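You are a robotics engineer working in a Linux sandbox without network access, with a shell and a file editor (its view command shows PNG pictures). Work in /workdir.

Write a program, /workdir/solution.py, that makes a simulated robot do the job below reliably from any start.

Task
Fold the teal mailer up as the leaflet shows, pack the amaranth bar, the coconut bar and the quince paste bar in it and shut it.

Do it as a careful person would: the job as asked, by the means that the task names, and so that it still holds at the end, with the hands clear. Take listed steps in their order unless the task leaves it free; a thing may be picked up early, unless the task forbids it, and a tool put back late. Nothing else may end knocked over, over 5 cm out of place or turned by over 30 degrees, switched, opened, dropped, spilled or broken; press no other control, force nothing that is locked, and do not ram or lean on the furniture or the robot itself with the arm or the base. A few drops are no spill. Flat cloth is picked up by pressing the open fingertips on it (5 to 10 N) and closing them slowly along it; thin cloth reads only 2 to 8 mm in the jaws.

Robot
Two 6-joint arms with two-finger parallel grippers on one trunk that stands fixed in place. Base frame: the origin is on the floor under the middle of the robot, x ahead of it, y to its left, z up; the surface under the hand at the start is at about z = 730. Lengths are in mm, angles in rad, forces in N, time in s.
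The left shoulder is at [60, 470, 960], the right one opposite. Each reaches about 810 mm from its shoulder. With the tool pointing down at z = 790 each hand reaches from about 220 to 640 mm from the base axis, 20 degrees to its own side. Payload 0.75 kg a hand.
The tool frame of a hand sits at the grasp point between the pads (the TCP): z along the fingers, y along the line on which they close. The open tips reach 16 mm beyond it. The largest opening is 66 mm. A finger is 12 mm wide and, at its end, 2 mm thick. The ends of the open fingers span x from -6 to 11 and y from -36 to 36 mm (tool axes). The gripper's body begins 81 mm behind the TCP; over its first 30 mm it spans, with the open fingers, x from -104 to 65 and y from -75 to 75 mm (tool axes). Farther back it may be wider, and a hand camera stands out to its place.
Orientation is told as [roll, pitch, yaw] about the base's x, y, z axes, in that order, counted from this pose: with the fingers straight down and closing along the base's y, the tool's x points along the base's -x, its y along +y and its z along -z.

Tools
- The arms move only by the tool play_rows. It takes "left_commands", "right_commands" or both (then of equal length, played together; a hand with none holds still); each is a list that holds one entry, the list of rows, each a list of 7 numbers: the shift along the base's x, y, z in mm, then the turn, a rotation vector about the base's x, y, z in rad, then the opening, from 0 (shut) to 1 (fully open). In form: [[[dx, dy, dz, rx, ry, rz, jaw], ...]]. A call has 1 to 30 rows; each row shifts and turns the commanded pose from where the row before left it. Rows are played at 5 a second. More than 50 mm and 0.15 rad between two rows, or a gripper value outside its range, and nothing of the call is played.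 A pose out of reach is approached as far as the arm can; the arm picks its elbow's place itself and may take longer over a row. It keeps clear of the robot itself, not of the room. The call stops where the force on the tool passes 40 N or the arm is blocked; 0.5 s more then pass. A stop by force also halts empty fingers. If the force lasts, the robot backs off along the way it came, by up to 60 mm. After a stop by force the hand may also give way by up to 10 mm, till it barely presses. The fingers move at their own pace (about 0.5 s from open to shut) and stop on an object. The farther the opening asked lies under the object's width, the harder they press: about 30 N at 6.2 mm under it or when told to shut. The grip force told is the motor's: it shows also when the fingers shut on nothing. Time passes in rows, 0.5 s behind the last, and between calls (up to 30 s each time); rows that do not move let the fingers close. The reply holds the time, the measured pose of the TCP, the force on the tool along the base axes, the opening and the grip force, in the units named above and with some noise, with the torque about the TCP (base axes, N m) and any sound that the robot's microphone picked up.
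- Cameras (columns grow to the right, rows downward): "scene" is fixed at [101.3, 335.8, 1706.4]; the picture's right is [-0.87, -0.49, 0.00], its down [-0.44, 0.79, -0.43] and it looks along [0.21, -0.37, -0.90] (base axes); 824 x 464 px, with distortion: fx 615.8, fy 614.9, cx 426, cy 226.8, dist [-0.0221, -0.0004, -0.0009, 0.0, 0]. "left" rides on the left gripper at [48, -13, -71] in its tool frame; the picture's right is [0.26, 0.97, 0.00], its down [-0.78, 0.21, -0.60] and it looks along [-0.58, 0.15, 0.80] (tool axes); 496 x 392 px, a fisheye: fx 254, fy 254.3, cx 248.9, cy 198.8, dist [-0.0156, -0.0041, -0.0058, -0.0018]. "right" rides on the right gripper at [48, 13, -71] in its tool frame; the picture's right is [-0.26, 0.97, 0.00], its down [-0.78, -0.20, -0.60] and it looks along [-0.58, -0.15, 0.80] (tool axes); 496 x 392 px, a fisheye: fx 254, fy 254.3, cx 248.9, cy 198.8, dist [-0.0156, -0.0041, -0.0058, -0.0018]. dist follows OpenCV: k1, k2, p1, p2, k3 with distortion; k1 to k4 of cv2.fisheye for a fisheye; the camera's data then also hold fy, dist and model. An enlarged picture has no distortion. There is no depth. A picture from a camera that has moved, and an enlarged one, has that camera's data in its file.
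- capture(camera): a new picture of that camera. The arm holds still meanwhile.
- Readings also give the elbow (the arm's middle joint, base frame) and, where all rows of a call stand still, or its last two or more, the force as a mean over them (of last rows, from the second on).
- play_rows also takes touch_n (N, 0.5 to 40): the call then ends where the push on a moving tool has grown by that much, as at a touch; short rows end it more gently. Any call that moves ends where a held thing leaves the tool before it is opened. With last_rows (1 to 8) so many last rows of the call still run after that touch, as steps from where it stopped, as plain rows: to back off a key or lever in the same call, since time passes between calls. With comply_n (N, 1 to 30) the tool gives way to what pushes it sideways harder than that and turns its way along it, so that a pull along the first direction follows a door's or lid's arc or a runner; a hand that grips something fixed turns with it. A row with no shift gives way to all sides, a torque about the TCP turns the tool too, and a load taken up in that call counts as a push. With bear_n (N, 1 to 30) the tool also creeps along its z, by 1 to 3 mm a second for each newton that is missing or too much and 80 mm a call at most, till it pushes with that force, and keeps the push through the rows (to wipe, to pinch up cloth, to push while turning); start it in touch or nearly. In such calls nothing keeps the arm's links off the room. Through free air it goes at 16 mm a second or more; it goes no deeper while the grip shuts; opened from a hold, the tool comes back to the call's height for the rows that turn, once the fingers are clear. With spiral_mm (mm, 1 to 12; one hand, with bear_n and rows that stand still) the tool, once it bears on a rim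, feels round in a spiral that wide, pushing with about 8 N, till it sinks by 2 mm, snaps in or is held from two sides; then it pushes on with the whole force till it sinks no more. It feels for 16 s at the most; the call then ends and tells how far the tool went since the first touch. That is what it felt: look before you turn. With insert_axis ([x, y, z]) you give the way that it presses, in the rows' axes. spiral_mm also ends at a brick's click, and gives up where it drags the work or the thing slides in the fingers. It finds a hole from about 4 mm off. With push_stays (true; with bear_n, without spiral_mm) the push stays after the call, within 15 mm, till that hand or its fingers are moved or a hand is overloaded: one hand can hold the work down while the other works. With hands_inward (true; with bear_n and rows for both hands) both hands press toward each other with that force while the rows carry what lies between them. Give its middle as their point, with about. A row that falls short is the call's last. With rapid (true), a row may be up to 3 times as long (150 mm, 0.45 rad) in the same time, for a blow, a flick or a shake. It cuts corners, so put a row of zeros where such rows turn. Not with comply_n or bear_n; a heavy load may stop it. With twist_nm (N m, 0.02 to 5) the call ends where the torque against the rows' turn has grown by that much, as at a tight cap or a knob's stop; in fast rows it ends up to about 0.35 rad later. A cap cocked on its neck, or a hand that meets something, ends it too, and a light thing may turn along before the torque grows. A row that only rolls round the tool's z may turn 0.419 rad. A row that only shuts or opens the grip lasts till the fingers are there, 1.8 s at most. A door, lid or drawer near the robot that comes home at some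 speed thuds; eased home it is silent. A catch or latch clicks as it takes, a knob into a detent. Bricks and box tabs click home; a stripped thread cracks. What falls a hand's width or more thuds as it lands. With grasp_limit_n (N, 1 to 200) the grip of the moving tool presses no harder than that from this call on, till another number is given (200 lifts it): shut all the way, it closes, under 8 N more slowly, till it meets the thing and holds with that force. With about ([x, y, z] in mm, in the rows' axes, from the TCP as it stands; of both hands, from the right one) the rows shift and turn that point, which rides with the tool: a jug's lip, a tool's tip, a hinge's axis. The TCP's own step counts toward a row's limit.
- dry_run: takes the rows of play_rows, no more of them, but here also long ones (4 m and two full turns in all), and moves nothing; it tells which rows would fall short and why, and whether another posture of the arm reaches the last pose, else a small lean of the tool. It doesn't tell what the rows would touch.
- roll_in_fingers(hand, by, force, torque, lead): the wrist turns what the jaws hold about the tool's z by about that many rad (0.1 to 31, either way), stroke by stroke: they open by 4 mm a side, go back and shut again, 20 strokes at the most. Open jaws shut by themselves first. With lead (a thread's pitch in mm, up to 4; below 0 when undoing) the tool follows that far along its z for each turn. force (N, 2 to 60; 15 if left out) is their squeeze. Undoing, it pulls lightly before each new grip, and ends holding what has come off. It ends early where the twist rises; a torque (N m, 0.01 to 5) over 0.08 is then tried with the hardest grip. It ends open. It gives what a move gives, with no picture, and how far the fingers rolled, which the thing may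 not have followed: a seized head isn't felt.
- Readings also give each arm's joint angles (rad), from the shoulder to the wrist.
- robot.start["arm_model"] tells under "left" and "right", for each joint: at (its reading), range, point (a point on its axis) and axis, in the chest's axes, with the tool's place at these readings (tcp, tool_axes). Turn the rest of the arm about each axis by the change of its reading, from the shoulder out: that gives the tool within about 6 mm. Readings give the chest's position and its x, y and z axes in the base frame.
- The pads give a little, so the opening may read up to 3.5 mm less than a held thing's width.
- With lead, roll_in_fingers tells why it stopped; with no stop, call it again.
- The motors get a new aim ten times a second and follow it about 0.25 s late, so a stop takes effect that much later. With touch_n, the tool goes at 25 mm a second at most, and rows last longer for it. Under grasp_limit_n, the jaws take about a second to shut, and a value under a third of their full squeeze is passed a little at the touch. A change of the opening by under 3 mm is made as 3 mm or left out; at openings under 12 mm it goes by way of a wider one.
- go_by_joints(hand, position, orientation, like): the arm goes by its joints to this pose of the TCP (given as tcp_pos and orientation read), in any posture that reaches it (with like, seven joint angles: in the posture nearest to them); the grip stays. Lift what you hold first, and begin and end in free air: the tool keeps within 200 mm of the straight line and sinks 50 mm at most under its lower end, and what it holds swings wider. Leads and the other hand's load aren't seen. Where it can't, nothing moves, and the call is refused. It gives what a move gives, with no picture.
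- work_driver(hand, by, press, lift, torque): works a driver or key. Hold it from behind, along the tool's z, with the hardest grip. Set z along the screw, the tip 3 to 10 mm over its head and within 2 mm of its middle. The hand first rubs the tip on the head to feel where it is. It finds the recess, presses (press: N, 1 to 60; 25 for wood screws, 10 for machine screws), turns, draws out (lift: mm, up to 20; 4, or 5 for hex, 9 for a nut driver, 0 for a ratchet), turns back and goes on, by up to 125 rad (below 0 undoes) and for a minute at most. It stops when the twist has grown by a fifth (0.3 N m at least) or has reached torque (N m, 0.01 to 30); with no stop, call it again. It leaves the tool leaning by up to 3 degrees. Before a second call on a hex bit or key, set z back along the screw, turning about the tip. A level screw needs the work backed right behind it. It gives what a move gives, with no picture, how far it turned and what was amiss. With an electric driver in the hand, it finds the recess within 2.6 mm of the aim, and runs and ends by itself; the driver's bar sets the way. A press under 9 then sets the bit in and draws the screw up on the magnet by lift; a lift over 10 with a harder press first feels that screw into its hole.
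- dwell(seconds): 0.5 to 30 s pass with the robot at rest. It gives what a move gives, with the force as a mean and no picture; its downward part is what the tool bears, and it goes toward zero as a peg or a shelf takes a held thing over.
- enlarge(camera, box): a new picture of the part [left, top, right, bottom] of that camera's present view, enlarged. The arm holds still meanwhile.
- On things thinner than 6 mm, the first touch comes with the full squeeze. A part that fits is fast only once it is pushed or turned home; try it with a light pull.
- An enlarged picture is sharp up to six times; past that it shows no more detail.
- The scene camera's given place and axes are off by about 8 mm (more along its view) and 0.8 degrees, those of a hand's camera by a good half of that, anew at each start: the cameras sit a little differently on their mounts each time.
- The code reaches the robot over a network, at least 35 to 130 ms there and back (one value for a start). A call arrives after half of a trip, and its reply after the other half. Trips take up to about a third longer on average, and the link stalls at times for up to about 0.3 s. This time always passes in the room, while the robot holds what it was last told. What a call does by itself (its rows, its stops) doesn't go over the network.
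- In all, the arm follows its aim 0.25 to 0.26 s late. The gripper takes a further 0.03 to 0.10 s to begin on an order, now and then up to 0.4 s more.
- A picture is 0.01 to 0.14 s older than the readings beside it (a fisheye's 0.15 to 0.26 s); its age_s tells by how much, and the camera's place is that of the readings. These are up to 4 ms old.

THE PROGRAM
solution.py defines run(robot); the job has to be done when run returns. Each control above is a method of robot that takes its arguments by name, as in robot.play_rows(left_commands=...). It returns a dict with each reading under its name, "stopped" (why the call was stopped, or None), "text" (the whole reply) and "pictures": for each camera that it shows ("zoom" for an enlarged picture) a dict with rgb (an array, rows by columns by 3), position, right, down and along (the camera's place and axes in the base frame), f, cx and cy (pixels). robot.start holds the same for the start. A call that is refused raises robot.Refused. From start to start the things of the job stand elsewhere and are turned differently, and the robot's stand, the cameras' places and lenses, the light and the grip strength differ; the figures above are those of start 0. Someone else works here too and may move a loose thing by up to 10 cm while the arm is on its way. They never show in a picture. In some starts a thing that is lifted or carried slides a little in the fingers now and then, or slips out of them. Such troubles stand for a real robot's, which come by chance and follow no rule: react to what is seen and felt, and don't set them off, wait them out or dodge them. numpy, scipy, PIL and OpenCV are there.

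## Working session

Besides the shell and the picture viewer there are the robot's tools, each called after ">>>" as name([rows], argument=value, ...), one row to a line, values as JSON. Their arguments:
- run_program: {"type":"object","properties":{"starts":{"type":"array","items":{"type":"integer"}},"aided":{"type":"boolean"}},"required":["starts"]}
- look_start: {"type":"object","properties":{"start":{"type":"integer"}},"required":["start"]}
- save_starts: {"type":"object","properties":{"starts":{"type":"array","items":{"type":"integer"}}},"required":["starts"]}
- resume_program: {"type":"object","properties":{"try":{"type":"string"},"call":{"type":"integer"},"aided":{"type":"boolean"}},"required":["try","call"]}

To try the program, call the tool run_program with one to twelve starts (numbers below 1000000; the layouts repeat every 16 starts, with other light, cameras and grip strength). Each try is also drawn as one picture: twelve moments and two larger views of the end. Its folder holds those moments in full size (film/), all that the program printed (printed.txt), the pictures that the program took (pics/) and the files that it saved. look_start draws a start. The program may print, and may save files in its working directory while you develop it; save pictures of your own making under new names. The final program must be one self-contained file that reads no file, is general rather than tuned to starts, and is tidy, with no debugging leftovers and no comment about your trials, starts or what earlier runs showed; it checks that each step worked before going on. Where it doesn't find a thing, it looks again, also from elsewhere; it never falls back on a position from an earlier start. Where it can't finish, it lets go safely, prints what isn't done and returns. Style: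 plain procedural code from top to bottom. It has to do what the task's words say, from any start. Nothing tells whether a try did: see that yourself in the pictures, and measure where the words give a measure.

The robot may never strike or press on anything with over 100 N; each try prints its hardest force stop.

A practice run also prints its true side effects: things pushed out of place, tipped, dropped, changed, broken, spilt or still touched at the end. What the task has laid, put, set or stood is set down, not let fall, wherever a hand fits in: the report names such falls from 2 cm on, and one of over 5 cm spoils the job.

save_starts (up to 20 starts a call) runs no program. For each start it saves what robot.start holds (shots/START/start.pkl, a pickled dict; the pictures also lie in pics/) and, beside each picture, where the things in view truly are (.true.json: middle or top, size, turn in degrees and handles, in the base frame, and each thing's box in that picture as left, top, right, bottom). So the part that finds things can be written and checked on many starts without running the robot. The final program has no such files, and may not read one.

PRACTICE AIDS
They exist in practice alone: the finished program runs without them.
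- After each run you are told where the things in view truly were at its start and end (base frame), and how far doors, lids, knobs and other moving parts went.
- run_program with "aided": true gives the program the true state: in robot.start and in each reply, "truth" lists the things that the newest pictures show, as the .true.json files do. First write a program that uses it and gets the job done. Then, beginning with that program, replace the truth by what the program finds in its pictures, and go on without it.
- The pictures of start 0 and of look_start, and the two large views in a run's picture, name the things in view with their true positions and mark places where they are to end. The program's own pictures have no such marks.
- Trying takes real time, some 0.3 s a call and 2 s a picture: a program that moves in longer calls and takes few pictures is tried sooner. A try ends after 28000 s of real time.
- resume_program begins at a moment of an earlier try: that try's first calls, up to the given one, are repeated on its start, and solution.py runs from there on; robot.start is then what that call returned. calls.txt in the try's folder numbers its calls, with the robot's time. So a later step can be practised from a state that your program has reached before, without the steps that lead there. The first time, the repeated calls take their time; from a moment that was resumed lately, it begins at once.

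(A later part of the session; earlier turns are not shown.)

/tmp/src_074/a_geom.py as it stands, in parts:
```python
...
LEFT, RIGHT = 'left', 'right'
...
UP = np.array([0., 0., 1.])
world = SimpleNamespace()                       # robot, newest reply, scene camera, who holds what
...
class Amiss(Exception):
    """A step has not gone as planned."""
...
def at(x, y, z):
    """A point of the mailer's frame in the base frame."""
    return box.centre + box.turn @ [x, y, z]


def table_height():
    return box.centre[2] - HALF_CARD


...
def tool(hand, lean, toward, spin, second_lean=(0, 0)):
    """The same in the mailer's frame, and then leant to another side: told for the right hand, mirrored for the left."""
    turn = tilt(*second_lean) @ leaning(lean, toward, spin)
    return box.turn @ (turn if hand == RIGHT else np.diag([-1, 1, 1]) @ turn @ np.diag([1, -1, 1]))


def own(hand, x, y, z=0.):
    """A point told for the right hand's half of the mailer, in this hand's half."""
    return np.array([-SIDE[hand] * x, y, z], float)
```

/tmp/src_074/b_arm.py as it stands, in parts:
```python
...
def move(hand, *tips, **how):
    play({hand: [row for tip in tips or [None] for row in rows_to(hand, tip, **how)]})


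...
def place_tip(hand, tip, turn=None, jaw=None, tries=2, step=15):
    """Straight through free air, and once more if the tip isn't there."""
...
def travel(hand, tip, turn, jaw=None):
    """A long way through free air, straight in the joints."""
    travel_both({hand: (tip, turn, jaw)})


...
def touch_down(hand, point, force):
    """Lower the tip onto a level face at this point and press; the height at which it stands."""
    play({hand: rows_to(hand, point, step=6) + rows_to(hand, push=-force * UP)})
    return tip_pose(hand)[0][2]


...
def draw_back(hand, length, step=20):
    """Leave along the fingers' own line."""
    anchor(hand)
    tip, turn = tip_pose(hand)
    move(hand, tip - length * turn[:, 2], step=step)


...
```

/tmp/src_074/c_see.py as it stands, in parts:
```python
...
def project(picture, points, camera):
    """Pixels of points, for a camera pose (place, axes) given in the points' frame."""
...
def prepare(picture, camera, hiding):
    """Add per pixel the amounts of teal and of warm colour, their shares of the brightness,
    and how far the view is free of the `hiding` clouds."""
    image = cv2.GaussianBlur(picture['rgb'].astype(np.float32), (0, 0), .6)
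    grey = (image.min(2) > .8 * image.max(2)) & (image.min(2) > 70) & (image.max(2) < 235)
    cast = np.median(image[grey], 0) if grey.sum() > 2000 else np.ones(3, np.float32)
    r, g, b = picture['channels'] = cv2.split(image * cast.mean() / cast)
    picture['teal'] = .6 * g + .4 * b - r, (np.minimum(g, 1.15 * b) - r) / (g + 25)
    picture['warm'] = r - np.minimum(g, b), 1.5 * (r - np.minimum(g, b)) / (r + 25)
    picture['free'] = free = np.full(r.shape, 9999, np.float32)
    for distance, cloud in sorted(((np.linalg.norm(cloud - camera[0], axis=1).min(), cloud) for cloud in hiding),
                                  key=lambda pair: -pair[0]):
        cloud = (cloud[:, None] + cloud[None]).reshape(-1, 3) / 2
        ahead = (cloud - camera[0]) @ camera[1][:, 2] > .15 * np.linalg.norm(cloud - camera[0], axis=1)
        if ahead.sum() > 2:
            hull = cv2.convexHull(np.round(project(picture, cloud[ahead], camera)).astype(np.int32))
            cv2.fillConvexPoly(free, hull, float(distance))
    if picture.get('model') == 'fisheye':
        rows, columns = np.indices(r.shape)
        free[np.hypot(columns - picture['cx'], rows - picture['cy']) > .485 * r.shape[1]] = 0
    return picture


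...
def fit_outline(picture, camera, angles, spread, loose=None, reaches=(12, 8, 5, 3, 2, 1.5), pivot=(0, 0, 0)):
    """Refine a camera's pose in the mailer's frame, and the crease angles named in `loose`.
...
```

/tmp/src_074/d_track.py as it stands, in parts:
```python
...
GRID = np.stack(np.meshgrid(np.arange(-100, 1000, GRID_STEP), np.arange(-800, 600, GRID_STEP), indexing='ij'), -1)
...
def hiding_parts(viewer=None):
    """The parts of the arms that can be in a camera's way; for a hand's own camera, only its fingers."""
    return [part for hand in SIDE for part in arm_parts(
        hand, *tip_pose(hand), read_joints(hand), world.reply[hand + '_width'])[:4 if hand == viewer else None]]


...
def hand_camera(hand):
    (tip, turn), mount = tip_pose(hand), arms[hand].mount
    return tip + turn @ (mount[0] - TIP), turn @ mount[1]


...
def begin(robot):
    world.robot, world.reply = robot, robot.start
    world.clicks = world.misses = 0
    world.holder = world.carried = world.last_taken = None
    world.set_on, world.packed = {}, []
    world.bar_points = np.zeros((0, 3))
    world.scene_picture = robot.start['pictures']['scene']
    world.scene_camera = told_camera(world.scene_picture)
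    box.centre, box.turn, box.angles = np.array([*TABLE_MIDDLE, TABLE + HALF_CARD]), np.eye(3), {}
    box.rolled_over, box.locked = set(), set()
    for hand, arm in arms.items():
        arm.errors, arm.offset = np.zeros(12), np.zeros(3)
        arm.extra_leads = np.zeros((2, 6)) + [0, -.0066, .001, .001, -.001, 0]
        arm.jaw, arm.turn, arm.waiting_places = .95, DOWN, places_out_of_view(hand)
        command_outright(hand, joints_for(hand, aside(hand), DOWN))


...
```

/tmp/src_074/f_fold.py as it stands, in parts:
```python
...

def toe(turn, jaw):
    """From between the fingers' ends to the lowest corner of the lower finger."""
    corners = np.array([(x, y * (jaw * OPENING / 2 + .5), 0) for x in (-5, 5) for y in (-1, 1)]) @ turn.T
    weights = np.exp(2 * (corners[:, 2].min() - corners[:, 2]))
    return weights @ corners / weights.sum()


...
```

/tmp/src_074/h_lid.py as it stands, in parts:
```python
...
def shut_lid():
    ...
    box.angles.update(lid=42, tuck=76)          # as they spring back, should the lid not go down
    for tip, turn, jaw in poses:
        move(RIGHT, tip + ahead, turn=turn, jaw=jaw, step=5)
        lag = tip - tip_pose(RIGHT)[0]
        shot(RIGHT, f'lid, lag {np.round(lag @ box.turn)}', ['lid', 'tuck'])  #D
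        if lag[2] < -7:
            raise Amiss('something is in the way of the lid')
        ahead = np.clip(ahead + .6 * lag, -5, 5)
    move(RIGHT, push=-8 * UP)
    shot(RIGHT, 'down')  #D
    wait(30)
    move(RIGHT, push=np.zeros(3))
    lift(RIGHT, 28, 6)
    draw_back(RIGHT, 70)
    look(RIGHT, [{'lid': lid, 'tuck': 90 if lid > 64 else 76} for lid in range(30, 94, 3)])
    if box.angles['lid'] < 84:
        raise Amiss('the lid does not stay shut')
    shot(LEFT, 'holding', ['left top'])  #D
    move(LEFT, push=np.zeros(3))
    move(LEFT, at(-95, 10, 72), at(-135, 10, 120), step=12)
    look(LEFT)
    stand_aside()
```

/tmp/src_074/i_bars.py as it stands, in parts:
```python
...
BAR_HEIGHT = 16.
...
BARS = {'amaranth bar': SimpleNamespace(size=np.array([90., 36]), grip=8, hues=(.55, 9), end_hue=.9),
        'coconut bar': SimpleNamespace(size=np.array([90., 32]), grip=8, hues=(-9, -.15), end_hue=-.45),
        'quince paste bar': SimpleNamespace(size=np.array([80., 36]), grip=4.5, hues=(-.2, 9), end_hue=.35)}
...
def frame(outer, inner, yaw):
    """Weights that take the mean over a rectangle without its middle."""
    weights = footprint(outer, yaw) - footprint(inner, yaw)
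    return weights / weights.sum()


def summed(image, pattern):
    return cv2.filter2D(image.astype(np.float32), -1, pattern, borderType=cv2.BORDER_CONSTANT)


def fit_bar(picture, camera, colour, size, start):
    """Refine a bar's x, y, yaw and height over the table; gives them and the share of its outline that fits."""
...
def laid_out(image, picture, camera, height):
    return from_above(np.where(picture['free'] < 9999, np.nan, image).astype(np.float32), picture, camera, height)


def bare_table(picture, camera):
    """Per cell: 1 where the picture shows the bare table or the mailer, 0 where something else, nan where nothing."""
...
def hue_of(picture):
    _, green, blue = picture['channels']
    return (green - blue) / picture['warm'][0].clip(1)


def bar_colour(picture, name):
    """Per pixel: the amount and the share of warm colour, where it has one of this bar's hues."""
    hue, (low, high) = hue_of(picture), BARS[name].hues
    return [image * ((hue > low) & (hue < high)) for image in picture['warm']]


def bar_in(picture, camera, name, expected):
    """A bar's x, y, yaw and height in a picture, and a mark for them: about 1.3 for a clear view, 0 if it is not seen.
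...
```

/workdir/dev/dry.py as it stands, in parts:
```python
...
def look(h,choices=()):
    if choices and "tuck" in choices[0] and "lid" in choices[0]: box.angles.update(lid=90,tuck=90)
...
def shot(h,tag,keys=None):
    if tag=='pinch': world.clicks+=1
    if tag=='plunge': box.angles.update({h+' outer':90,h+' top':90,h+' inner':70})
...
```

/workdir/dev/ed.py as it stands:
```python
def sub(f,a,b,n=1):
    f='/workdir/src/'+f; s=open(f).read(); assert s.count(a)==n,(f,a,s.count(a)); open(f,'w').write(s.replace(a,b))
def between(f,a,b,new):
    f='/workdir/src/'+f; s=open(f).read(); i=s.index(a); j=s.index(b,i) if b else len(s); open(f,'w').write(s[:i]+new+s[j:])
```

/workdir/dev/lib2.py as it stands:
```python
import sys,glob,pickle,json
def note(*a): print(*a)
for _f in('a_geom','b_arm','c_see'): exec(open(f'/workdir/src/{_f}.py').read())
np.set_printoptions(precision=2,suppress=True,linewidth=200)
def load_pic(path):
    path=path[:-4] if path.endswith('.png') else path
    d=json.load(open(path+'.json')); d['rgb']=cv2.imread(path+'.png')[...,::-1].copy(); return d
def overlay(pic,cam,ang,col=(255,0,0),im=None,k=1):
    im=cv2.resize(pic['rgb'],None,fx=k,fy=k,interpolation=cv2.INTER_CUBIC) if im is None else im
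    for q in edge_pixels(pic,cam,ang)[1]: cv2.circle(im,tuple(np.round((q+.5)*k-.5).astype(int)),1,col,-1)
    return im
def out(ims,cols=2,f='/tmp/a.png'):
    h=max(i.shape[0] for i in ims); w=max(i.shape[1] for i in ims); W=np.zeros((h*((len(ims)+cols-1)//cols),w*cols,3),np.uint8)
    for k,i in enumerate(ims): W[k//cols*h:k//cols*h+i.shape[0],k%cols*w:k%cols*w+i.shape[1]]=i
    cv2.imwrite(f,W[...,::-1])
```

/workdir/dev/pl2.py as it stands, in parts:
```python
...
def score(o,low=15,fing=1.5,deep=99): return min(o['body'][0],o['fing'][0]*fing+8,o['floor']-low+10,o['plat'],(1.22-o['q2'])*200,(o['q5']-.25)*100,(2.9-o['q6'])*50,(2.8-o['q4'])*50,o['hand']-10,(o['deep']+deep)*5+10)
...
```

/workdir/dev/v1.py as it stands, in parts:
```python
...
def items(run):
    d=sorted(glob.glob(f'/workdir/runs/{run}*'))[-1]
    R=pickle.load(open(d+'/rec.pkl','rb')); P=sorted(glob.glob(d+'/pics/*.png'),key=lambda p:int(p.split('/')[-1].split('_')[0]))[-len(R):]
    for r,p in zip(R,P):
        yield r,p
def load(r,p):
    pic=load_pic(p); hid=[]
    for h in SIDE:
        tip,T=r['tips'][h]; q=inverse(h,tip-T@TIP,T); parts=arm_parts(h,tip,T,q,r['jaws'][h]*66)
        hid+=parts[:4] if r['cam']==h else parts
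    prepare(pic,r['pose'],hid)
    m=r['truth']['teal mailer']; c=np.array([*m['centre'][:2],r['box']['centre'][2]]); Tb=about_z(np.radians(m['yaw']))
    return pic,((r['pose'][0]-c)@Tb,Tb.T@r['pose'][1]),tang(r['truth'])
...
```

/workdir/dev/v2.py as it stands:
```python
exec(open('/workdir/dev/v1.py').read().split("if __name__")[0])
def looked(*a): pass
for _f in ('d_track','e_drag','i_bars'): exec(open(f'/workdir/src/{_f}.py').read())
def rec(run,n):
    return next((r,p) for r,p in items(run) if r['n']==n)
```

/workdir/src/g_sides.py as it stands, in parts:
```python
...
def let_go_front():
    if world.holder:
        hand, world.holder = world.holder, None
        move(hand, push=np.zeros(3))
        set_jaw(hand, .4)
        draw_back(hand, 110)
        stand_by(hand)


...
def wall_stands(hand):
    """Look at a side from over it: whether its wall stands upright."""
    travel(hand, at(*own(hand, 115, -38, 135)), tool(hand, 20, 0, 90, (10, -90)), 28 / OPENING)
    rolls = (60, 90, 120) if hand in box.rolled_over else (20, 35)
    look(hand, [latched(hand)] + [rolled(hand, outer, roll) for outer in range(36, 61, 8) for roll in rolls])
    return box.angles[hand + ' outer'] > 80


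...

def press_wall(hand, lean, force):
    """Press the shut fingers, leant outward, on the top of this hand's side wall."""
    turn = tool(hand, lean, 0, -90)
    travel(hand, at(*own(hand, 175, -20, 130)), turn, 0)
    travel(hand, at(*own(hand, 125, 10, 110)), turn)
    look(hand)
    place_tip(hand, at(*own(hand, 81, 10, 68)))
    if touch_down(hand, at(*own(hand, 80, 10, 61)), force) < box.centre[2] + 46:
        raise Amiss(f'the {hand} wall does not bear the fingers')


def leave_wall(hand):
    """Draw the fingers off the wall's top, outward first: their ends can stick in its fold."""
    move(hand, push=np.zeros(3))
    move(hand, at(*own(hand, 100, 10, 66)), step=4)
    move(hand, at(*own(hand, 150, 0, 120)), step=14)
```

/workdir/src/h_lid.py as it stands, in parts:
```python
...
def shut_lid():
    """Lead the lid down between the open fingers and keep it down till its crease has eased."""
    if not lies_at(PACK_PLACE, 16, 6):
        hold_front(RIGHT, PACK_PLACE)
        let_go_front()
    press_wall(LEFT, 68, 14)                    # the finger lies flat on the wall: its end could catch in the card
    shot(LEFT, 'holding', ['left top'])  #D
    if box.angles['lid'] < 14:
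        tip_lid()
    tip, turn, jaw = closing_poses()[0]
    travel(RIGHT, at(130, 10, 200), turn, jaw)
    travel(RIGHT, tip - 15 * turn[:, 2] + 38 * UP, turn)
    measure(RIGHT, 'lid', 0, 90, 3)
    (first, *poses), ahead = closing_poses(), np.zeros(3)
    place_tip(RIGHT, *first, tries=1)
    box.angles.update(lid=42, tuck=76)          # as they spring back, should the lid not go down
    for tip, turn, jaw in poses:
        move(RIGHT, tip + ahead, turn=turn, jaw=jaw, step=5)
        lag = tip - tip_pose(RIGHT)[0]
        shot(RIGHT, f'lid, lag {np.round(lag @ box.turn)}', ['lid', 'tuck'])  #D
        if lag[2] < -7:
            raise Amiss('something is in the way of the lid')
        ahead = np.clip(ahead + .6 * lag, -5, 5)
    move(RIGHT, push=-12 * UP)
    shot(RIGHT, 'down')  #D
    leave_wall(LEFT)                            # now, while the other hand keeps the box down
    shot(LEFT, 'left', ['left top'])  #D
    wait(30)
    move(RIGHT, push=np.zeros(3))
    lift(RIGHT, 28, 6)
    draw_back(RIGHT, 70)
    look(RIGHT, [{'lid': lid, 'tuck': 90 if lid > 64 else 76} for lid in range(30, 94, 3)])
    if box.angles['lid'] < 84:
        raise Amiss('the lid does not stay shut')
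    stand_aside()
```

```bash
cd /workdir; cat > dev/h2.py <<'E'
exec(open('/workdir/dev/ed.py').read())
between('g_sides.py',"def press_wall(",None,'''def press_wall(hand, lean, force):
    """Press the open fingers, leant outward, on the top of this hand's side wall: edge-on, so that they can't catch in it."""
    turn = tool(hand, lean, 0, 180)
    tip = at(*own(hand, 80, 4, 60.5)) - toe(turn, 0)
    travel(hand, at(*own(hand, 175, -20, 130)), turn, .7)
    travel(hand, at(*own(hand, 120, 4, 105)), turn)
    look(hand)
    place_tip(hand, tip + 7 * UP)
    if touch_down(hand, tip, force) < tip[2] - 12:
        raise Amiss(f'the {hand} wall does not bear the fingers')


def leave_wall(hand):
    move(hand, push=np.zeros(3))
    move(hand, at(*own(hand, 92, 4, 80)), at(*own(hand, 150, -10, 125)), step=12)
''')
sub('g_sides.py',"""            move(hand, push=np.zeros(3))
            draw_back(hand, 80)
            wall_stands(hand)""","""            leave_wall(hand)
            wall_stands(hand)""")
sub('h_lid.py',"    press_wall(LEFT, 68, 14)                    # the finger lies flat on the wall: its end could catch in the card\n","    press_wall(LEFT, 55, 14)\n")
sub('h_lid.py',"""    move(RIGHT, push=-12 * UP)
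    shot(RIGHT, 'down')  #D
    leave_wall(LEFT)                            # now, while the other hand keeps the box down
    shot(LEFT, 'left', ['left top'])  #D
""","""    move(RIGHT, push=-8 * UP)
    shot(RIGHT, 'down')  #D
    shot(LEFT, 'holding', ['left top'])  #D
    leave_wall(LEFT)
    shot(LEFT, 'left', ['left top'])  #D
""")
E
python3 dev/h2.py; sed -i 's/^def toe(/def toe(/' src/f_fold.py; sh dev/mk.sh g1; S=17 python3 dev/dry.py 22 | cut -c1-190 | grep -v ' r L.*tip_lid'; S=17 python3 dev/dry.py | grep '!!'; sh dev/mk.sh g2
```

```text
22 l L1615 press_wall>travel body (99, '') fing (50, 'left wing') hand 99 low 74 plat 65 q2 0.55 q5 0.69 q46 1.7
22 l L1615 press_wall>place_tip>move body (65, 'cube/left wing') fing (6, 'left top') hand 99 low 41 plat 97 q2 0.68 q5 0.64 q46 1.8
22 l L1615 press_wall>touch_down body (62, 'cube/left wing') fing (1, 'left top') hand 99 low 34 plat 99 q2 0.70 q5 0.64 q46 1.9
22 r L1620 travel body (99, '') fing (53, 'lid') hand 99 low 99 plat 99 q2 0.61 q5 1.24 q46 1.2
22 r L1621 travel body (88, 'cube/lid') fing (27, 'lid') hand 99 low 99 plat 99 q2 0.75 q5 1.39 q46 1.1
22 r L1624 place_tip>move body (42, 'cube/lid') fing (0, 'lid') hand 93 low 99 plat 99 q2 0.80 q5 1.29 q46 1.0
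22 r L1627 move body (15, 'rail/lid') fing (-10, 'lid') hand 48 low 99 plat 48 q2 0.78 q5 0.65 q46 1.1
22 r L1633 move body (15, 'rail/lid') fing (-10, 'lid') hand 48 low 99 plat 53 q2 0.64 q5 0.78 q46 0.6
22 l L1636 leave_wall>move body (51, 'cube/lid') fing (1, 'left top') hand 48 low 34 plat 80 q2 0.70 q5 0.64 q46 1.9
22 r L1639 move body (15, 'rail/lid') fing (-10, 'lid') hand 74 low 99 plat 53 q2 0.64 q5 0.78 q46 0.6
22 r L1640 lift>move body (21, 'rail/lid') fing (-9, 'lid') hand 78 low 99 plat 53 q2 0.63 q5 0.79 q46 0.6
22 r L1641 draw_back>move body (60, 'rail/tuck') fing (-6, 'tuck') hand 98 low 99 plat 70 q2 0.56 q5 0.89 q46 0.6
22 l L1645 stand_aside body (99, '') fing (96, 'left outer') hand 99 low 99 plat 79 q2 0.41 q5 0.76 q46 1.6
22 r L1645 stand_aside body (99, '') fing (99, '') hand 99 low 99 plat 99 q2 0.40 q5 1.04 q46 0.5
```

>>> resume_program(try="074_start64", call=601, aided=true)

```text
start 64: the program ran to its end; ended at 1302 s after 49 calls; force stops 0; side effects: none; picture: runs/080_start64/film.png
truly, at the start (base frame, mm): teal mailer middle [243.0, -29.0, 731.0], turned -93.0 degrees; amaranth bar middle [468.0, 235.0, 738.0], turned 36.0 degrees; teal mailer inside top [247.0, -29.0, 733.0], turned -93.0 degrees; coconut bar middle [345.0, 233.0, 738.0], turned -76.0 degrees; quince paste bar middle [437.0, 145.0, 738.0], turned -8.0 degrees; teal mailer back wall middle [324.0, -34.0, 731.0], turned to -0.0 degrees (shut 90.0, open 0.0); teal mailer left inner wall middle [253.0, 148.0, 731.0], turned to -0.0 degrees (shut 90.0, open 0.0); teal mailer left back ear middle [328.0, 69.0, 731.0], turned to 0.0 degrees (shut 90.0, open 0.0); teal mailer left wall top middle [251.0, 116.0, 731.0], turned to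 -0.0 degrees (shut 90.0, open 0.0); teal mailer lid middle [404.0, -38.0, 731.0], turned to -0.0 degrees (shut 90.0, open 0.0); teal mailer right back ear middle [317.0, -136.0, 731.0], turned to 0.0 degrees (shut 90.0, open 0.0); teal mailer left outer wall middle [249.0, 84.0, 731.0], turned to -0.0 degrees (shut 90.0, open 0.0); teal mailer right outer wall middle [237.0, -142.0, 731.0], turned to -0.0 degrees (shut 90.0, open 0.0); teal mailer front wall middle [163.0, -25.0, 731.0], turned to -0.0 degrees (shut 90.0, open 0.0); teal mailer left lid wing middle [409.0, 55.0, 731.0], turned to 0.0 degrees (shut 90.0, open 0.0); teal mailer right lid wing middle [399.0, -131.0, 731.0], turned to 0.0 degrees (shut 90.0, open 0.0)
truly, at the end (base frame, mm): teal mailer inside top [391.0, -26.0, 733.0], turned -88.0 degrees; folded t-shirt middle [333.0, -385.0, 761.0], turned -89.0 degrees; folded t-shirt middle [325.0, -393.0, 740.0], turned -91.0 degrees; teal mailer left wall top middle [384.0, 54.0, 791.0], turned to 81.5 degrees (shut 90.0, open 0.0); teal mailer right wall top middle [390.0, -106.0, 791.0], turned to 80.5 degrees (shut 90.0, open 0.0); teal mailer right outer wall middle [390.0, -109.0, 761.0], turned to 89.6 degrees (shut 90.0, open 0.0); teal mailer left outer wall middle [384.0, 57.0, 761.0], turned to 89.6 degrees (shut 90.0, open 0.0); teal mailer left front ear middle [355.0, 53.0, 760.0], turned to 89.4 degrees (shut 90.0, open 0.0); teal mailer right inner wall middle [389.0, -102.0, 763.0], turned to 98.7 degrees (shut 90.0, open 0.0); teal mailer left inner wall middle [384.0, 50.0, 763.0], turned to 97.7 degrees (shut 90.0, open 0.0); teal mailer left lid wing middle [385.0, 45.0, 767.0], turned to 93.7 degrees (shut 90.0, open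 0.0); teal mailer right lid wing middle [390.0, -96.0, 767.0], turned to 95.3 degrees (shut 90.0, open 0.0); green peg middle [276.0, -543.0, 738.0], turned 2.0 degrees; teal mailer lid middle [387.0, -26.0, 788.0], turned to 91.4 degrees (shut 90.0, open 0.0); teal mailer front wall middle [335.0, -28.0, 761.0], turned to 89.1 degrees (shut 90.0, open 0.0); teal mailer tuck flap middle [338.0, -28.0, 760.0], turned to 88.2 degrees (shut 90.0, open 0.0)
truly, parts that move: teal mailer back wall turns from 90 (shut) to 0 (open) degrees: -0 at the start, -0 to 91.3 on the way, 91.3 at the end; teal mailer left inner wall turns from 90 (shut) to 0 (open) degrees: -0 at the start, -0 to 98.3 on the way, 97.7 at the end; teal mailer left back ear turns from 90 (shut) to 0 (open) degrees: 0 at the start, 0 to 90.1 on the way, 90.1 at the end; teal mailer left wall top turns from 90 (shut) to 0 (open) degrees: -0 at the start, -0 to 81.5 on the way, 81.5 at the end; teal mailer lid turns from 90 (shut) to 0 (open) degrees: -0 at the start, -47.4 to 91.4 on the way, 91.4 at the end; teal mailer right back ear turns from 90 (shut) to 0 (open) degrees: 0 at the start, 0 to 89.5 on the way, 89.5 at the end; teal mailer left outer wall turns from 90 (shut) to 0 (open) degrees: -0 at the start, -0 to 90.4 on the way, 89.6 at the end; teal mailer right outer wall turns from 90 (shut) to 0 (open) degrees: -0 at the start, -0 to 89.6 on the way, 89.6 at the end
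```

```bash
cd /workdir; cat runs/080_start64/log.txt | cut -c1-150
```

```text
STEP 22 shut the lid
[604 t=1210]  look l 106 0.95 [1 1 1] (388,-27,-88,t0)  | err 
[608 t=1215]   holding Ltop=81 (388,-27,-88,t0) tip [-77   7  65] miss [-1  2  1] F [-1  1 24] w 45.0
[610 t=1218]  look r 106 0.95 [1 1 0] (388,-27,-88,t0)  | err 
[613 t=1226]   tipped Linner=98 lid=69 (388,-28,-88,t0) tip [ 41 -16  87] miss [1 1 2] F [1 1 3] w 0.0
[616 t=1230]  look r 187 0.87 [-1  0  1] (388,-28,-88,t0) lid=29 back=91 | err 
[619 t=1235]  look r 119 0.92 [ 3 -1  1] (388,-28,-88,t0)  | err Rwing=9
[622 t=1241]   lid, lag [-1.  0.  1.] lid=40 tuck=91 (388,-28,-88,t0) tip [ 11  -9 118] miss [ 1  0 -1] F [-6  6  0] w 44.0
[624 t=1243]   lid, lag [-1.  3. -0.] lid=47 tuck=100 (388,-28,-88,t0) tip [ 11 -15 111] miss [ 1 -3 -1] F [-2  1 -1] w 38.8
[626 t=1245]   lid, lag [1. 1. 0.] lid=52 tuck=119 (388,-28,-88,t0) tip [  9 -14 103] miss [ 0 -3 -1] F [-3  2  1] w 32.8
[628 t=1247]   lid, lag [ 1.  1. -1.] lid=59 tuck=117 (388,-28,-88,t0) tip [  9 -20  94] miss [ 0 -3  0] F [-4  2  0] w 32.8
[630 t=1249]   lid, lag [1. 1. 1.] lid=68 tuck=115 (388,-28,-88,t0) tip [  9 -25  82] miss [-2 -4 -1] F [ 2 -2  6] w 33.0
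[632 t=1250]   lid, lag [ 1.  1. -1.] lid=73 tuck=115 (388,-28,-88,t0) tip [  9 -28  74] miss [-2 -4  0] F [-4 -1  4] w 33.0
[634 t=1253]   lid, lag [-2. -7. -1.] lid=74 tuck=102 (388,-28,-88,t0) tip [ 12 -35  73] miss [0 3 1] F [ 3 -1  3] w 58.0
[636 t=1254]   lid, lag [-2. -3.  0.] lid=85 tuck=95 (388,-28,-88,t0) tip [ 12 -41  62] miss [2 3 0] F [0 2 5] w 58.0
[638 t=1256]   lid, lag [-2. -2. -1.] lid=91 tuck=88 (388,-28,-88,t0) tip [ 12 -41  55] miss [3 4 1] F [2 1 9] w 58.0
[640 t=1257]   down  (388,-28,-88,t0) tip [ 13 -42  55] miss [4 3 1] F [ 1  1 12] w 58.8
[641 t=1257]   holding Ltop=82 (388,-28,-88,t0) tip [-75   5  65] miss [-3  2  0] F [-2  1 23] w 45.0
[644 t=1261]   left Ltop=82 (388,-28,-88,t0) tip [-149  -11  125] miss [ 1 -1  0] F [ 2  4 -2] w 45.2
[649 t=1296]  look r 285 0.98 [-2  0  0] (387,-26,-88,t0)  | err Rwing=9
CHECKPOINT s23 after call 650 clock 1302.0
END [650 t=1302] (387,-26,-88,t0) Ltop=82 Louter=90 LFear=90 Lwing=94 Linner=98 LBear=90 front=89 lid=91 back=91 tuck=88 RBear=90 Router=90 Rwing=95 R
```

```bash
cd /workdir; cat dev/v1.py | head -40; cat > dev/w4.py <<'E'
exec(open('/workdir/dev/v2.py').read())
def diag(picture, camera, name, level=0):
    bar, colour = BARS[name], bar_colour(picture, name)
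    cluttered = np.nan_to_num(1 - bare_table(picture, camera), nan=.4)
    yaws = np.radians(np.arange(0, 180, 10))
    amount, share, yellow = (np.nan_to_num(laid_out(image, picture, camera, table_height() + (level + .7) * BAR_HEIGHT)) for image in (*colour, hue_of(picture) * colour[0]))
    scores = [summed(share.clip(0, .4), frame((86, 35), (62, 19), yaw) - frame((112, 57), (96, 43), yaw)) - .2 * summed(cluttered, frame((135, 85), (115, 65), yaw)) for yaw in yaws]
    best = np.max(scores, 0) * (np.linalg.norm(GRID - camera[0][:2], axis=2) < 380)
    for cell in map(tuple, np.argwhere((best > .03) & (best == cv2.dilate(best, np.ones((13, 13), np.uint8))))):
        yaw = yaws[np.argmax([score[cell] for score in scores])]
        ends, label = frame((80, 22), (56, 22), yaw), frame((36, 12), (0, 0), yaw)
        end_hue = summed(yellow, ends)[cell] / max(summed(amount, ends)[cell], 1)
        pose, fitting = fit_bar(picture, camera, colour, bar.size, np.array([*GRID[cell], yaw, level * BAR_HEIGHT]))
        print('  ', GRID[cell], round(np.degrees(yaw)), 'best %.2f hue %.2f label %.2f ends %.2f fit %.2f' % (best[cell], end_hue, summed(share, label)[cell], summed(share, ends)[cell], fitting), pose.round(1))
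if __name__=='__main__':
  for run,n,name in (('074_start43',482,'amaranth bar'),('074_start43',501,'amaranth bar'),('074_start43',555,'amaranth bar'),('074_start43',585,'coconut bar'),('074_start43',603,'coconut bar')):
    r,p=rec(run,n); pic,cam,ang=load(r,p); vars(box).update(r['box']); print(n,name,r['truth'][name]['centre']); diag(pic,r['pose'],name)
E
python3 dev/w4.py; grep -n "no longer where" runs/07[1-4]*/log.txt | cut -c1-120 | grep -v 074_start43
```

```text
exec(open('/workdir/dev/lib2.py').read())
from types import SimpleNamespace
SHORT = {'back wall': 'back', 'front wall': 'front', 'lid': 'lid', 'tuck flap': 'tuck'}
for _h in SIDE:
    for _c, _d in (('outer wall', 'outer'), ('wall top', 'top'), ('inner wall', 'inner'), ('front ear', 'front ear'), ('back ear', 'back ear'), ('lid wing', 'wing')): SHORT[_h + ' ' + _c] = _h + ' ' + _d
def tang(T): return {SHORT[k[12:]]: t['now'] for k, t in T.items() if 'now' in t and k[12:] in SHORT}
def items(run):
    d=sorted(glob.glob(f'/workdir/runs/{run}*'))[-1]
    R=pickle.load(open(d+'/rec.pkl','rb')); P=sorted(glob.glob(d+'/pics/*.png'),key=lambda p:int(p.split('/')[-1].split('_')[0]))[-len(R):]
    for r,p in zip(R,P):
        yield r,p
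def load(r,p):
    pic=load_pic(p); hid=[]
    for h in SIDE:
        tip,T=r['tips'][h]; q=inverse(h,tip-T@TIP,T); parts=arm_parts(h,tip,T,q,r['jaws'][h]*66)
        hid+=parts[:4] if r['cam']==h else parts
    prepare(pic,r['pose'],hid)
    m=r['truth']['teal mailer']; c=np.array([*m['centre'][:2],r['box']['centre'][2]]); Tb=about_z(np.radians(m['yaw']))
    return pic,((r['pose'][0]-c)@Tb,Tb.T@r['pose'][1]),tang(r['truth'])
def draw(pic,cam,ang,k=1):
    im=pic['rgb'].copy(); H=pic['free']<np.linalg.norm(cam[0]); im[H]=im[H]//2+np.array([60,0,60],np.uint8)
    im=cv2.resize(im,None,fx=k,fy=k,interpolation=cv2.INTER_CUBIC)
    ch,px,o,sc=edge_pixels(pic,cam,ang)
    if not len(ch): return im
    w=find_edges(pic['teal'],px,o,np.clip(1.5*sc,2.5,45))
    for q,v in zip(px,w): cv2.circle(im,tuple(np.round((q+.5)*k-.5).astype(int)),1,(255,0,0) if np.isnan(v) else (255,255,0),-1)
    return im
if __name__=='__main__':
    ims=[]
    for r,p in items(sys.argv[1]):
        if len(sys.argv)>2 and str(r['n']) not in sys.argv[2:]: continue
        pic,cam,ang=load(r,p); t=time.time()
        tip=r['tips'].get(r['cam'],(r['box']['centre'],))[0]; piv=(tip-r['box']['centre'])@r['box']['turn']
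        loose={n:(4 if a>3 else 1.5) for n,a in ang.items()}
        seen,a2,n,doubt=fit_outline(pic,cam,ang,(5,5,2.5,.015,.015,.03),loose,pivot=piv)
        mv=seen[0]+seen[1]@cam[1].T@(piv-cam[0])-piv
        print(r['n'],r['cam'],n,'of',len(edge_pixels(pic,seen,a2)[0]),'moved',mv,'yaw %.1f'%np.degrees(heading(seen[1]@cam[1].T)),round(doubt,2),{k:round(a2[k]-ang[k]) for k in ang if abs(a2[k]-ang[k])>1.5},'%.1fs'%(time.time()-t))
        ims.append(draw(pic,seen,a2))
    out(ims[:12],3)
482 amaranth bar [565.0, 199.0, 738.0]
   [552. 192.] 0 best 0.10 hue 0.64 label -0.00 ends 0.15 fit 0.62 [563.1 191.8   0.   -3. ]
501 amaranth bar [565.0, 199.0, 738.0]
   [556. 192.] 0 best 0.10 hue 0.64 label -0.00 ends 0.14 fit 0.66 [563.8 191.7   0.   -2.6]
555 amaranth bar [565.0, 199.0, 738.0]
   [480. 276.] 80 best 0.04 hue 0.61 label 0.31 ends 0.34 fit 0.28 [479.6 272.3   1.5  15.8]
   [564. 192.] 0 best 0.25 hue 0.80 label 0.00 ends 0.24 fit 0.97 [560.6 191.3   0.    0.5]
   [644. 248.] 0 best 0.06 hue 0.62 label 0.39 ends 0.39 fit 0.34 [644.5 249.1  -0.    0. ]
   [700. 268.] 100 best 0.04 hue 0.61 label 0.38 ends 0.37 fit 0.19 [700.4 276.6   1.6   0.1]
585 coconut bar [456.0, 201.0, 738.0]
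   [444. 196.] 0 best 0.05 hue -0.88 label 0.18 ends 0.25 fit 0.88 [452.5 194.4   0.    0.8]
   [480.  80.] 110 best 0.04 hue -1.03 label 0.16 ends 0.16 fit 0.00 [480.   80.    1.9   0. ]
603 coconut bar [456.0, 201.0, 738.0]
   [452. 192.] 0 best 0.04 hue -0.88 label 0.18 ends 0.26 fit 0.97 [452.3 194.2   0.    0.8]
runs/073_start8/log.txt:230:[688 t=1365] AMISS pack the third bar | the coconut bar is no longer where it was seen | at 
runs/073_start8/log.txt:233:[708 t=1408] AMISS pack the third bar | the coconut bar is no longer where it was seen | at 
```

```bash
cd /workdir; cat > /tmp/q.py <<'E'
exec(open('/workdir/dev/w4.py').read().split("if __name__=='__main__':\n  for run")[0])
for n in (482,555,585):
    r,p=rec('074_start43',n); pic,cam,ang=load(r,p); vars(box).update(r['box'])
    image = cv2.GaussianBlur(pic['rgb'].astype(np.float32), (0, 0), .6)
    grey = (image.min(2) > .8 * image.max(2)) & (image.min(2) > 70) & (image.max(2) < 235)
    print(n,'cast',np.median(image[grey],0),grey.sum())
    name='amaranth bar' if n<560 else 'coconut bar'; c=np.array([562,191.5,746.]) if n<560 else np.array([452.5,194,746.])
    for d in ((-38,0),(38,0),(0,14),(0,-14),(60,0),(0,-40)):
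        u,v=project(pic,c+[*d,0],r['pose'])[0].round().astype(int); print('   ',d,image[v,u].round(),'hue %.2f share %.2f'%(hue_of(pic)[v,u],pic['warm'][1][v,u]))
    for col in (bar_colour(pic,name),pic['warm']): print('  fit',fit_bar(pic,r['pose'],col,BARS[name].size,np.array([c[0]+4,c[1]+4,.05,0])))
E
python3 /tmp/q.py; sed -n 226,240p runs/073_start8/log.txt | cut -c1-150
```

```text
482 cast [147.99 168.7  148.14] 51821
    (-38, 0) [251. 250. 246.] hue -0.85 share 0.17
    (38, 0) [254. 254. 237.] hue -0.44 share 0.17
    (0, 14) [253. 254. 182.] hue 0.58 share 0.39
    (0, -14) [255. 254. 160.] hue 0.67 share 0.51
    (60, 0) [233. 241. 237.] hue -1.19 share 0.13
    (0, -40) [240. 247. 246.] hue -1.24 share 0.13
  fit (array([563.11, 191.83,   0.  ,  -3.07]), np.float64(0.65625))
  fit (array([561.  , 191.35,  -0.  ,  -0.07]), np.float64(0.84375))
555 cast [186.08 193.31 186.23] 80486
    (-38, 0) [253. 249. 186.] hue 0.80 share 0.36
    (38, 0) [254. 254. 215.] hue 0.76 share 0.21
    (0, 14) [249. 243. 164.] hue 0.82 share 0.47
    (0, -14) [253. 244. 146.] hue 0.83 share 0.58
    (60, 0) [200. 208. 206.] hue -5.47 share 0.00
    (0, -40) [212. 217. 218.] hue -2.83 share 0.02
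  fit (array([560.61, 191.33,   0.  ,   0.39]), np.float64(0.96875))
  fit (array([560.85, 191.29,   0.  ,   0.04]), np.float64(0.96875))
585 cast [154.09 174.8  154.32] 51720
    (-38, 0) [253. 253. 253.] hue -0.98 share 0.16
    (38, 0) [253. 252. 254.] hue -1.01 share 0.17
    (0, 14) [255. 255. 255.] hue -1.00 share 0.16
    (0, -14) [254. 238. 253.] hue -0.96 share 0.24
    (60, 0) [242. 248. 248.] hue -1.23 share 0.13
    (0, -40) [254. 254. 253.] hue -0.96 share 0.16
  fit (array([452.44, 194.44,   0.  ,   1.  ]), np.float64(0.875))
  fit (array([452.44, 194.44,   0.  ,   1.  ]), np.float64(0.875))
CHECKPOINT s21 after call 678 clock 1351.4
STEP 21 pack the third bar
[681 t=1354]  look l 118 0.97 [2 1 1] (376,-34,-89,t0)  | err 
[688 t=1365]  saw coc 0.0 true [496, 132, 738] 0 t0
[688 t=1365] AMISS pack the third bar | the coconut bar is no longer where it was seen | at ['pack_bar', 'take_next_bar', 'take_bar']
[701 t=1397]  look l 128 0.96 [1 2 1] (376,-34,-89,t0)  | err 
[708 t=1408]  saw coc 0.0 true [496, 132, 738] 0 t0
[708 t=1408] AMISS pack the third bar | the coconut bar is no longer where it was seen | at ['pack_bar', 'take_next_bar', 'take_bar']
[720 t=1439]  look l 133 0.96 [1 2 1] (376,-34,-89,t0)  | err 
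[727 t=1450]  saw coc [497. 129.   3.] 0 0.81 true [496, 132, 738] 0 t0
[729 t=1452]   close look coc 0.88 gap 13
[730 t=1454]   beside [0. 1. 4.]
[735 t=1459]   coc gripped true [496, 128, 739] 0 t0 tip [500. 126. 738.] w 31.6 g 6.6 (376,-34,-89,t0) 
[741 t=1470]   coc down true [375, -42, 770] -89 t0 tip [377. -46. 773.] w 31.6 g 6.8 (376,-34,-90,t0) 
[744 t=1474]   coc left true [375, -42, 773] -89 t0 tip [378. -47. 830.] w 39.6 g 0.0 (376,-34,-90,t0) 
```

```bash
cd /workdir; cat > /tmp/q.py <<'E'
import glob,cv2,numpy as np,sys
from PIL import Image
from multiprocessing import Pool
def casts(f):
    im=cv2.GaussianBlur(np.array(Image.open(f).convert('RGB')).astype(np.float32),(0,0),.6)[::2,::2]; lo,hi=im.min(2),im.max(2); o=[]
    for k,a,b in ((.8,70,235),(.8,70,256),(.88,70,256),(.9,70,250)):
        g=(lo>k*hi)&(lo>a)&(hi<b); c=np.median(im[g],0) if g.sum()>500 else np.ones(3); o.append(c/c.mean())
    return o
with Pool(8) as P:
  for d in sorted(glob.glob('/workdir/runs/07[34]_start*')):
    for cam in ('left',):
        F=sorted(glob.glob(d+f'/pics/*_{cam}.png'))
        if not F: continue
        C=np.array(P.map(casts,F)); M=np.median(C,0); dev=np.abs(C-M).max(2)
        print(d[-12:],cam,len(F),((M[0]-1)*100).round().astype(int),((M[2]-1)*100).round().astype(int),'dev max',(dev.max(0)*100).round(1),'90%',(np.percentile(dev,90,axis=0)*100).round(1))
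E
python3 /tmp/q.py
```

```text
073_start100 left 90 [ 0  1 -2] [-1  1 -1] dev max [5.4 6.4 6.1 3.9] 90% [3.8 3.9 2.2 1.7]
/073_start16 left 90 [ 1  2 -4] [ 1  2 -3] dev max [5.5 5.4 3.5 2.7] 90% [3.1 3.  1.4 1.3]
/073_start23 left 90 [-1  1  0] [-1  1  1] dev max [6.  5.3 3.  2.6] 90% [2.9 2.7 1.5 1.5]
/073_start24 left 111 [-1  1 -1] [-1  1  0] dev max [5.3 5.2 5.9 5.4] 90% [3.7 3.1 1.7 1.5]
/073_start27 left 94 [ 0  0 -1] [0 0 1] dev max [5.4 5.  3.7 3.5] 90% [3.7 3.4 1.8 2.5]
/073_start29 left 114 [-1 -1  2] [-1 -1  2] dev max [4.3 6.3 5.4 2.7] 90% [3.  3.1 1.6 1.1]
/073_start32 left 93 [ 3  1 -5] [ 3  1 -4] dev max [4.9 5.1 2.  1.6] 90% [2.3 2.  0.9 0.7]
/073_start34 left 97 [-3  2  1] [-2  1  1] dev max [5.2 5.7 3.6 2.2] 90% [3.1 2.6 1.9 1.9]
/073_start64 left 90 [-5  0  5] [-4  0  4] dev max [8.8 9.7 7.4 6.3] 90% [2.9 2.8 2.8 2.4]
s/073_start8 left 108 [ 3  1 -4] [ 2  1 -3] dev max [6.3 6.1 3.5 1.7] 90% [4.7 2.6 1.5 1.3]
/073_start88 left 104 [-2 -1  3] [-1 -1  3] dev max [5.1 6.1 4.6 3.7] 90% [3.2 3.3 1.2 1. ]
/073_start97 left 95 [-1  2  0] [-2  1  1] dev max [5.  4.7 4.4 3.9] 90% [3.  2.5 1.7 1.3]
074_start100 left 93 [ 0  1 -2] [-1  1 -1] dev max [5.5 5.4 6.4 5.3] 90% [3.7 3.3 2.3 2. ]
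/074_start23 left 92 [-1  1  0] [-1  1  1] dev max [5.6 5.6 2.8 2.4] 90% [2.9 2.6 1.7 1.4]
/074_start35 left 89 [-1  1  0] [-1  1  0] dev max [5.4 4.4 3.5 3.5] 90% [2.8 2.5 2.2 1.3]
/074_start36 left 101 [-4  1  2] [-4  1  3] dev max [8.1 8.9 5.2 3.9] 90% [3.3 3.1 2.3 1.9]
/074_start37 left 89 [ 2  0 -3] [ 2  0 -2] dev max [5.2 5.2 2.5 2. ] 90% [3.1 2.8 1.3 0.8]
/074_start39 left 92 [-2  1  1] [-2  1  1] dev max [6.8 8.2 3.7 3.9] 90% [2.1 2.1 1.6 1.6]
/074_start41 left 112 [-2  2  0] [-2  2  0] dev max [5.7 5.1 4.1 3.4] 90% [3.2 3.6 1.7 1.6]
/074_start43 left 95 [-2  2 -1] [-2  2  0] dev max [6.9 9.7 3.6 3.5] 90% [4.1 3.8 1.7 2.2]
/074_start45 left 125 [ 2  2 -4] [ 1  2 -3] dev max [5.7 5.9 3.2 2.8] 90% [2.8 2.9 1.3 1.2]
/074_start46 left 96 [ 0  1 -2] [ 0  1 -1] dev max [7.5 6.7 4.  3.7] 90% [3.3 4.3 2.4 1.7]
/074_start64 left 92 [-5  0  5] [-4  0  4] dev max [9.6 9.5 8.2 4.8] 90% [3.  3.2 2.4 2.8]
s/074_start8 left 115 [ 3  1 -5] [ 2  1 -3] dev max [5.9 6.4 3.1 1.5] 90% [3.9 2.6 1.3 1.1]
```

```bash
cd /workdir; cat dev/lib2.py | head -30; grep -n "prepare(" src/*.py; nproc
```

```text
import sys,glob,pickle,json
def note(*a): print(*a)
for _f in('a_geom','b_arm','c_see'): exec(open(f'/workdir/src/{_f}.py').read())
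np.set_printoptions(precision=2,suppress=True,linewidth=200)
def load_pic(path):
    path=path[:-4] if path.endswith('.png') else path
    d=json.load(open(path+'.json')); d['rgb']=cv2.imread(path+'.png')[...,::-1].copy(); return d
def overlay(pic,cam,ang,col=(255,0,0),im=None,k=1):
    im=cv2.resize(pic['rgb'],None,fx=k,fy=k,interpolation=cv2.INTER_CUBIC) if im is None else im
    for q in edge_pixels(pic,cam,ang)[1]: cv2.circle(im,tuple(np.round((q+.5)*k-.5).astype(int)),1,col,-1)
    return im
def out(ims,cols=2,f='/tmp/a.png'):
    h=max(i.shape[0] for i in ims); w=max(i.shape[1] for i in ims); W=np.zeros((h*((len(ims)+cols-1)//cols),w*cols,3),np.uint8)
    for k,i in enumerate(ims): W[k//cols*h:k//cols*h+i.shape[0],k%cols*w:k%cols*w+i.shape[1]]=i
    cv2.imwrite(f,W[...,::-1])
src/c_see.py:54:def prepare(picture, camera, hiding):
src/d_track.py:48:    return prepare(world.robot.capture(camera='scene')['pictures']['scene'], world.scene_camera, hiding_parts())
src/d_track.py:61:    return prepare(world.robot.enlarge(camera='scene', box=area)['pictures']['zoom'], world.scene_camera, hiding_parts())
src/d_track.py:112:    return prepare(picture, hand_camera(hand), hiding), hand_camera(hand)
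src/d_track.py:188:        free = prepare(dict(world.scene_picture), world.scene_camera, parts)['free']
2
```

```bash
cd /workdir; cat > dev/h2.py <<'E'
exec(open('/workdir/dev/ed.py').read())
between('c_see.py',"def prepare(","    picture['teal'] =",'''def without_cast(rgb, source):
    """A picture's channels, with the colour cast taken out that the grey things in all pictures from this source have shown."""
    image, casts = cv2.GaussianBlur(rgb.astype(np.float32), (0, 0), .6), world.casts.setdefault(source, [])
    grey = (image.min(2) > .83 * image.max(2)) & (image.min(2) > 70) & (image.max(2) < 245)
    if grey.sum() > 2000:
        casts.append(np.median(image[grey] / image[grey].mean(1, keepdims=True), 0))
    gain = 1 / np.median(casts or [np.ones(3)], 0).astype(np.float32)
    return cv2.split(np.minimum(image * gain, 255 * gain.min()))       # what is overexposed stays white


def prepare(picture, source, camera, hiding):
    """Add per pixel the amounts of teal and of warm colour, their shares of the brightness,
    and how far the view is free of the `hiding` clouds."""
    r, g, b = picture['channels'] = without_cast(picture['rgb'], source)
''')
sub('d_track.py',"['pictures']['scene'], world.scene_camera, hiding_parts())","['pictures']['scene'], 'scene', world.scene_camera, hiding_parts())")
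sub('d_track.py',"    return prepare(world.robot.enlarge(camera='scene', box=area)['pictures']['zoom'], world.scene_camera, hiding_parts())","    picture = world.robot.enlarge(camera='scene', box=area)['pictures']['zoom']\n    return prepare(picture, 'scene', world.scene_camera, hiding_parts())")
sub('d_track.py',"prepare(picture, hand_camera(hand), hiding)","prepare(picture, hand, hand_camera(hand), hiding)")
sub('d_track.py',"prepare(dict(world.scene_picture), world.scene_camera, parts)","prepare(dict(world.scene_picture), 'scene', world.scene_camera, parts)")
sub('d_track.py',"    world.set_on, world.packed = {}, []","    world.casts, world.set_on, world.packed = {}, {}, []")
E
python3 dev/h2.py; sed -i "s/prepare(pic,r\['pose'\],hid)/prepare(pic,r['cam'],r['pose'],hid)/" dev/v1.py; sed -i "s/^np.set_printoptions/world.casts={}\nnp.set_printoptions/" dev/lib2.py
cat > dev/w5.py <<'E'
exec(open('/workdir/dev/v2.py').read())
import re
_new=without_cast
def _old(rgb,source):
    image = cv2.GaussianBlur(rgb.astype(np.float32), (0, 0), .6)
    grey = (image.min(2) > .8 * image.max(2)) & (image.min(2) > 70) & (image.max(2) < 235)
    cast = np.median(image[grey], 0) if grey.sum() > 2000 else np.ones(3, np.float32)
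    return cv2.split(image * cast.mean() / cast)
for run in sys.argv[1:]:
    world.casts={}; log=open(f'/workdir/runs/{run}/log.txt').read()
    looks={int(m[1]) for m in re.finditer(r'\[(\d+) t=\d+\]\s+look ',log)}
    saws={int(m[1]):m[2] for m in re.finditer(r'\[(\d+) t=\d+\]\s+saw (\w+)',log)}
    L=[]; B=[]
    for r,p in items(run):
        if r['pose'] is None or r['cam']=='scene': continue
        if r['n'] not in looks and r['n'] not in saws:
            if r['n']<60: _new(load_pic(p)['rgb'],r['cam'])
            continue
        row=[]; b=[]
        for without_cast in (_old,_new):
            pic,cam,ang=load(r,p); vars(box).update(r['box'])
            if r['n'] in looks:
                tip=r['tips'][r['cam']][0]; piv=(tip-r['box']['centre'])@r['box']['turn']
                seen,a2,n,share=fit_outline(pic,cam,ang,(6,6,3,.015,.015,.03),{k:2 for k in ang if abs(ang[k])>3},pivot=piv); row+=[n,share]
            if r['n'] in saws:
                name=[k for k in BARS if k.startswith(saws[r['n']])][0]; t=np.array(r['truth'][name]['centre']); pose,mark=bar_in(pic,r['pose'],name,round((t[2]-738)/16))
                b+=[round(mark,2) if pose is None or np.linalg.norm(pose[:2]-t[:2])<20 else -round(mark,2)]
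        if row: L.append([r['n']]+row)
        if b: B.append((r['n'],saws[r['n']][0],*map(float,b)))
    L=np.array(L); print(run,'looks',len(L),'mean',L[:,1:].mean(0).round(2),'worse',[(int(l[0]),int(l[1]),int(l[3])) for l in L if l[3]<.85*l[1]],'better',[(int(l[0]),int(l[1]),int(l[3])) for l in L if l[1]<.85*l[3]])
    print('    bars',' '.join(f'{n}{c}:{a}/{b}' for n,c,a,b in B if a or b or 1),flush=True)
E
(python3 dev/w5.py 074_start43 074_start64 074_start45 074_start36 > /tmp/o1.txt 2>&1 &) ; python3 dev/w5.py 073_start8 073_start32 074_start100 074_start46 > /tmp/o2.txt 2>&1; sleep 20; cat /tmp/o1.txt /tmp/o2.txt
```

```text
074_start43 looks 57 mean [132.91   0.94 132.56   0.94] worse [] better []
    bars 30a:1.34/1.34 52c:0.89/0.82 475c:0.0/0.0 482a:0.0/1.01 494c:0.0/0.0 501a:0.0/1.16 512c:0.0/0.0 519a:0.0/1.17 530c:0.0/0.0 537a:0.0/1.05 548c:0.0/0.0 555a:1.22/1.21 574a:1.33/1.33 585c:0.0/0.0 603c:0.0/0.0
074_start64 looks 67 mean [120.21   0.9  120.73   0.91] worse [] better [(180, 122, 149)]
    bars 30q:1.33/1.32 52c:1.3/1.3 516c:0.0/0.0 523c:1.27/1.27 541c:1.37/1.37 552q:1.31/1.3 571c:0.0/0.0 582a:1.27/1.24 600q:0.0/0.0
074_start45 looks 67 mean [129.48   0.91 129.94   0.91] worse [] better []
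    bars 30a:1.27/1.25 52q:1.29/1.29 82q:1.28/1.28 104c:1.33/1.33 580c:0.0/0.0 587q:1.28/1.26 614q:0.0/0.0 621c:1.28/1.28 640c:1.29/1.32 651q:1.27/1.26 677c:1.33/1.36 684q:1.27/1.27 703c:0.0/0.0 714a:1.28/1.27 736q:1.15/1.31 743a:1.31/1.31 762q:0.0/0.0
073_start8 looks 37 mean [133.7    0.89 134.24   0.89] worse [] better []
    bars 30q:1.34/1.34 52a:1.25/1.26
073_start32 looks 61 mean [135.95   0.93 136.05   0.93] worse [] better []
    bars 30q:1.36/1.36 46c:1.3/1.3 461c:0.0/0.0 468c:1.19/1.25 487c:1.32/1.32 498a:1.26/1.24 517c:0.0/0.0 528q:1.34/1.35 549q:1.35/1.35 567a:0.0/0.0
074_start100 looks 64 mean [119.12   0.93 118.95   0.93] worse [] better []
    bars 30a:1.33/1.33 52c:1.22/1.22 499c:0.0/0.0 506q:1.32/1.31 525q:1.38/1.28 536c:1.04/1.03 555q:0.0/0.0 566a:1.3/1.3 584c:0.0/0.0
074_start46 looks 66 mean [130.89   0.87 131.21   0.87] worse [] better []
    bars 30q:1.35/1.35 32a:1.34/1.34 54a:1.29/1.28 56c:1.31/1.31 534c:0.0/0.0 543c:1.17/1.11 562c:1.35/1.35 573a:1.29/1.28 592c:0.0/0.0 603q:1.35/1.35 622a:-0.0/0.0
```

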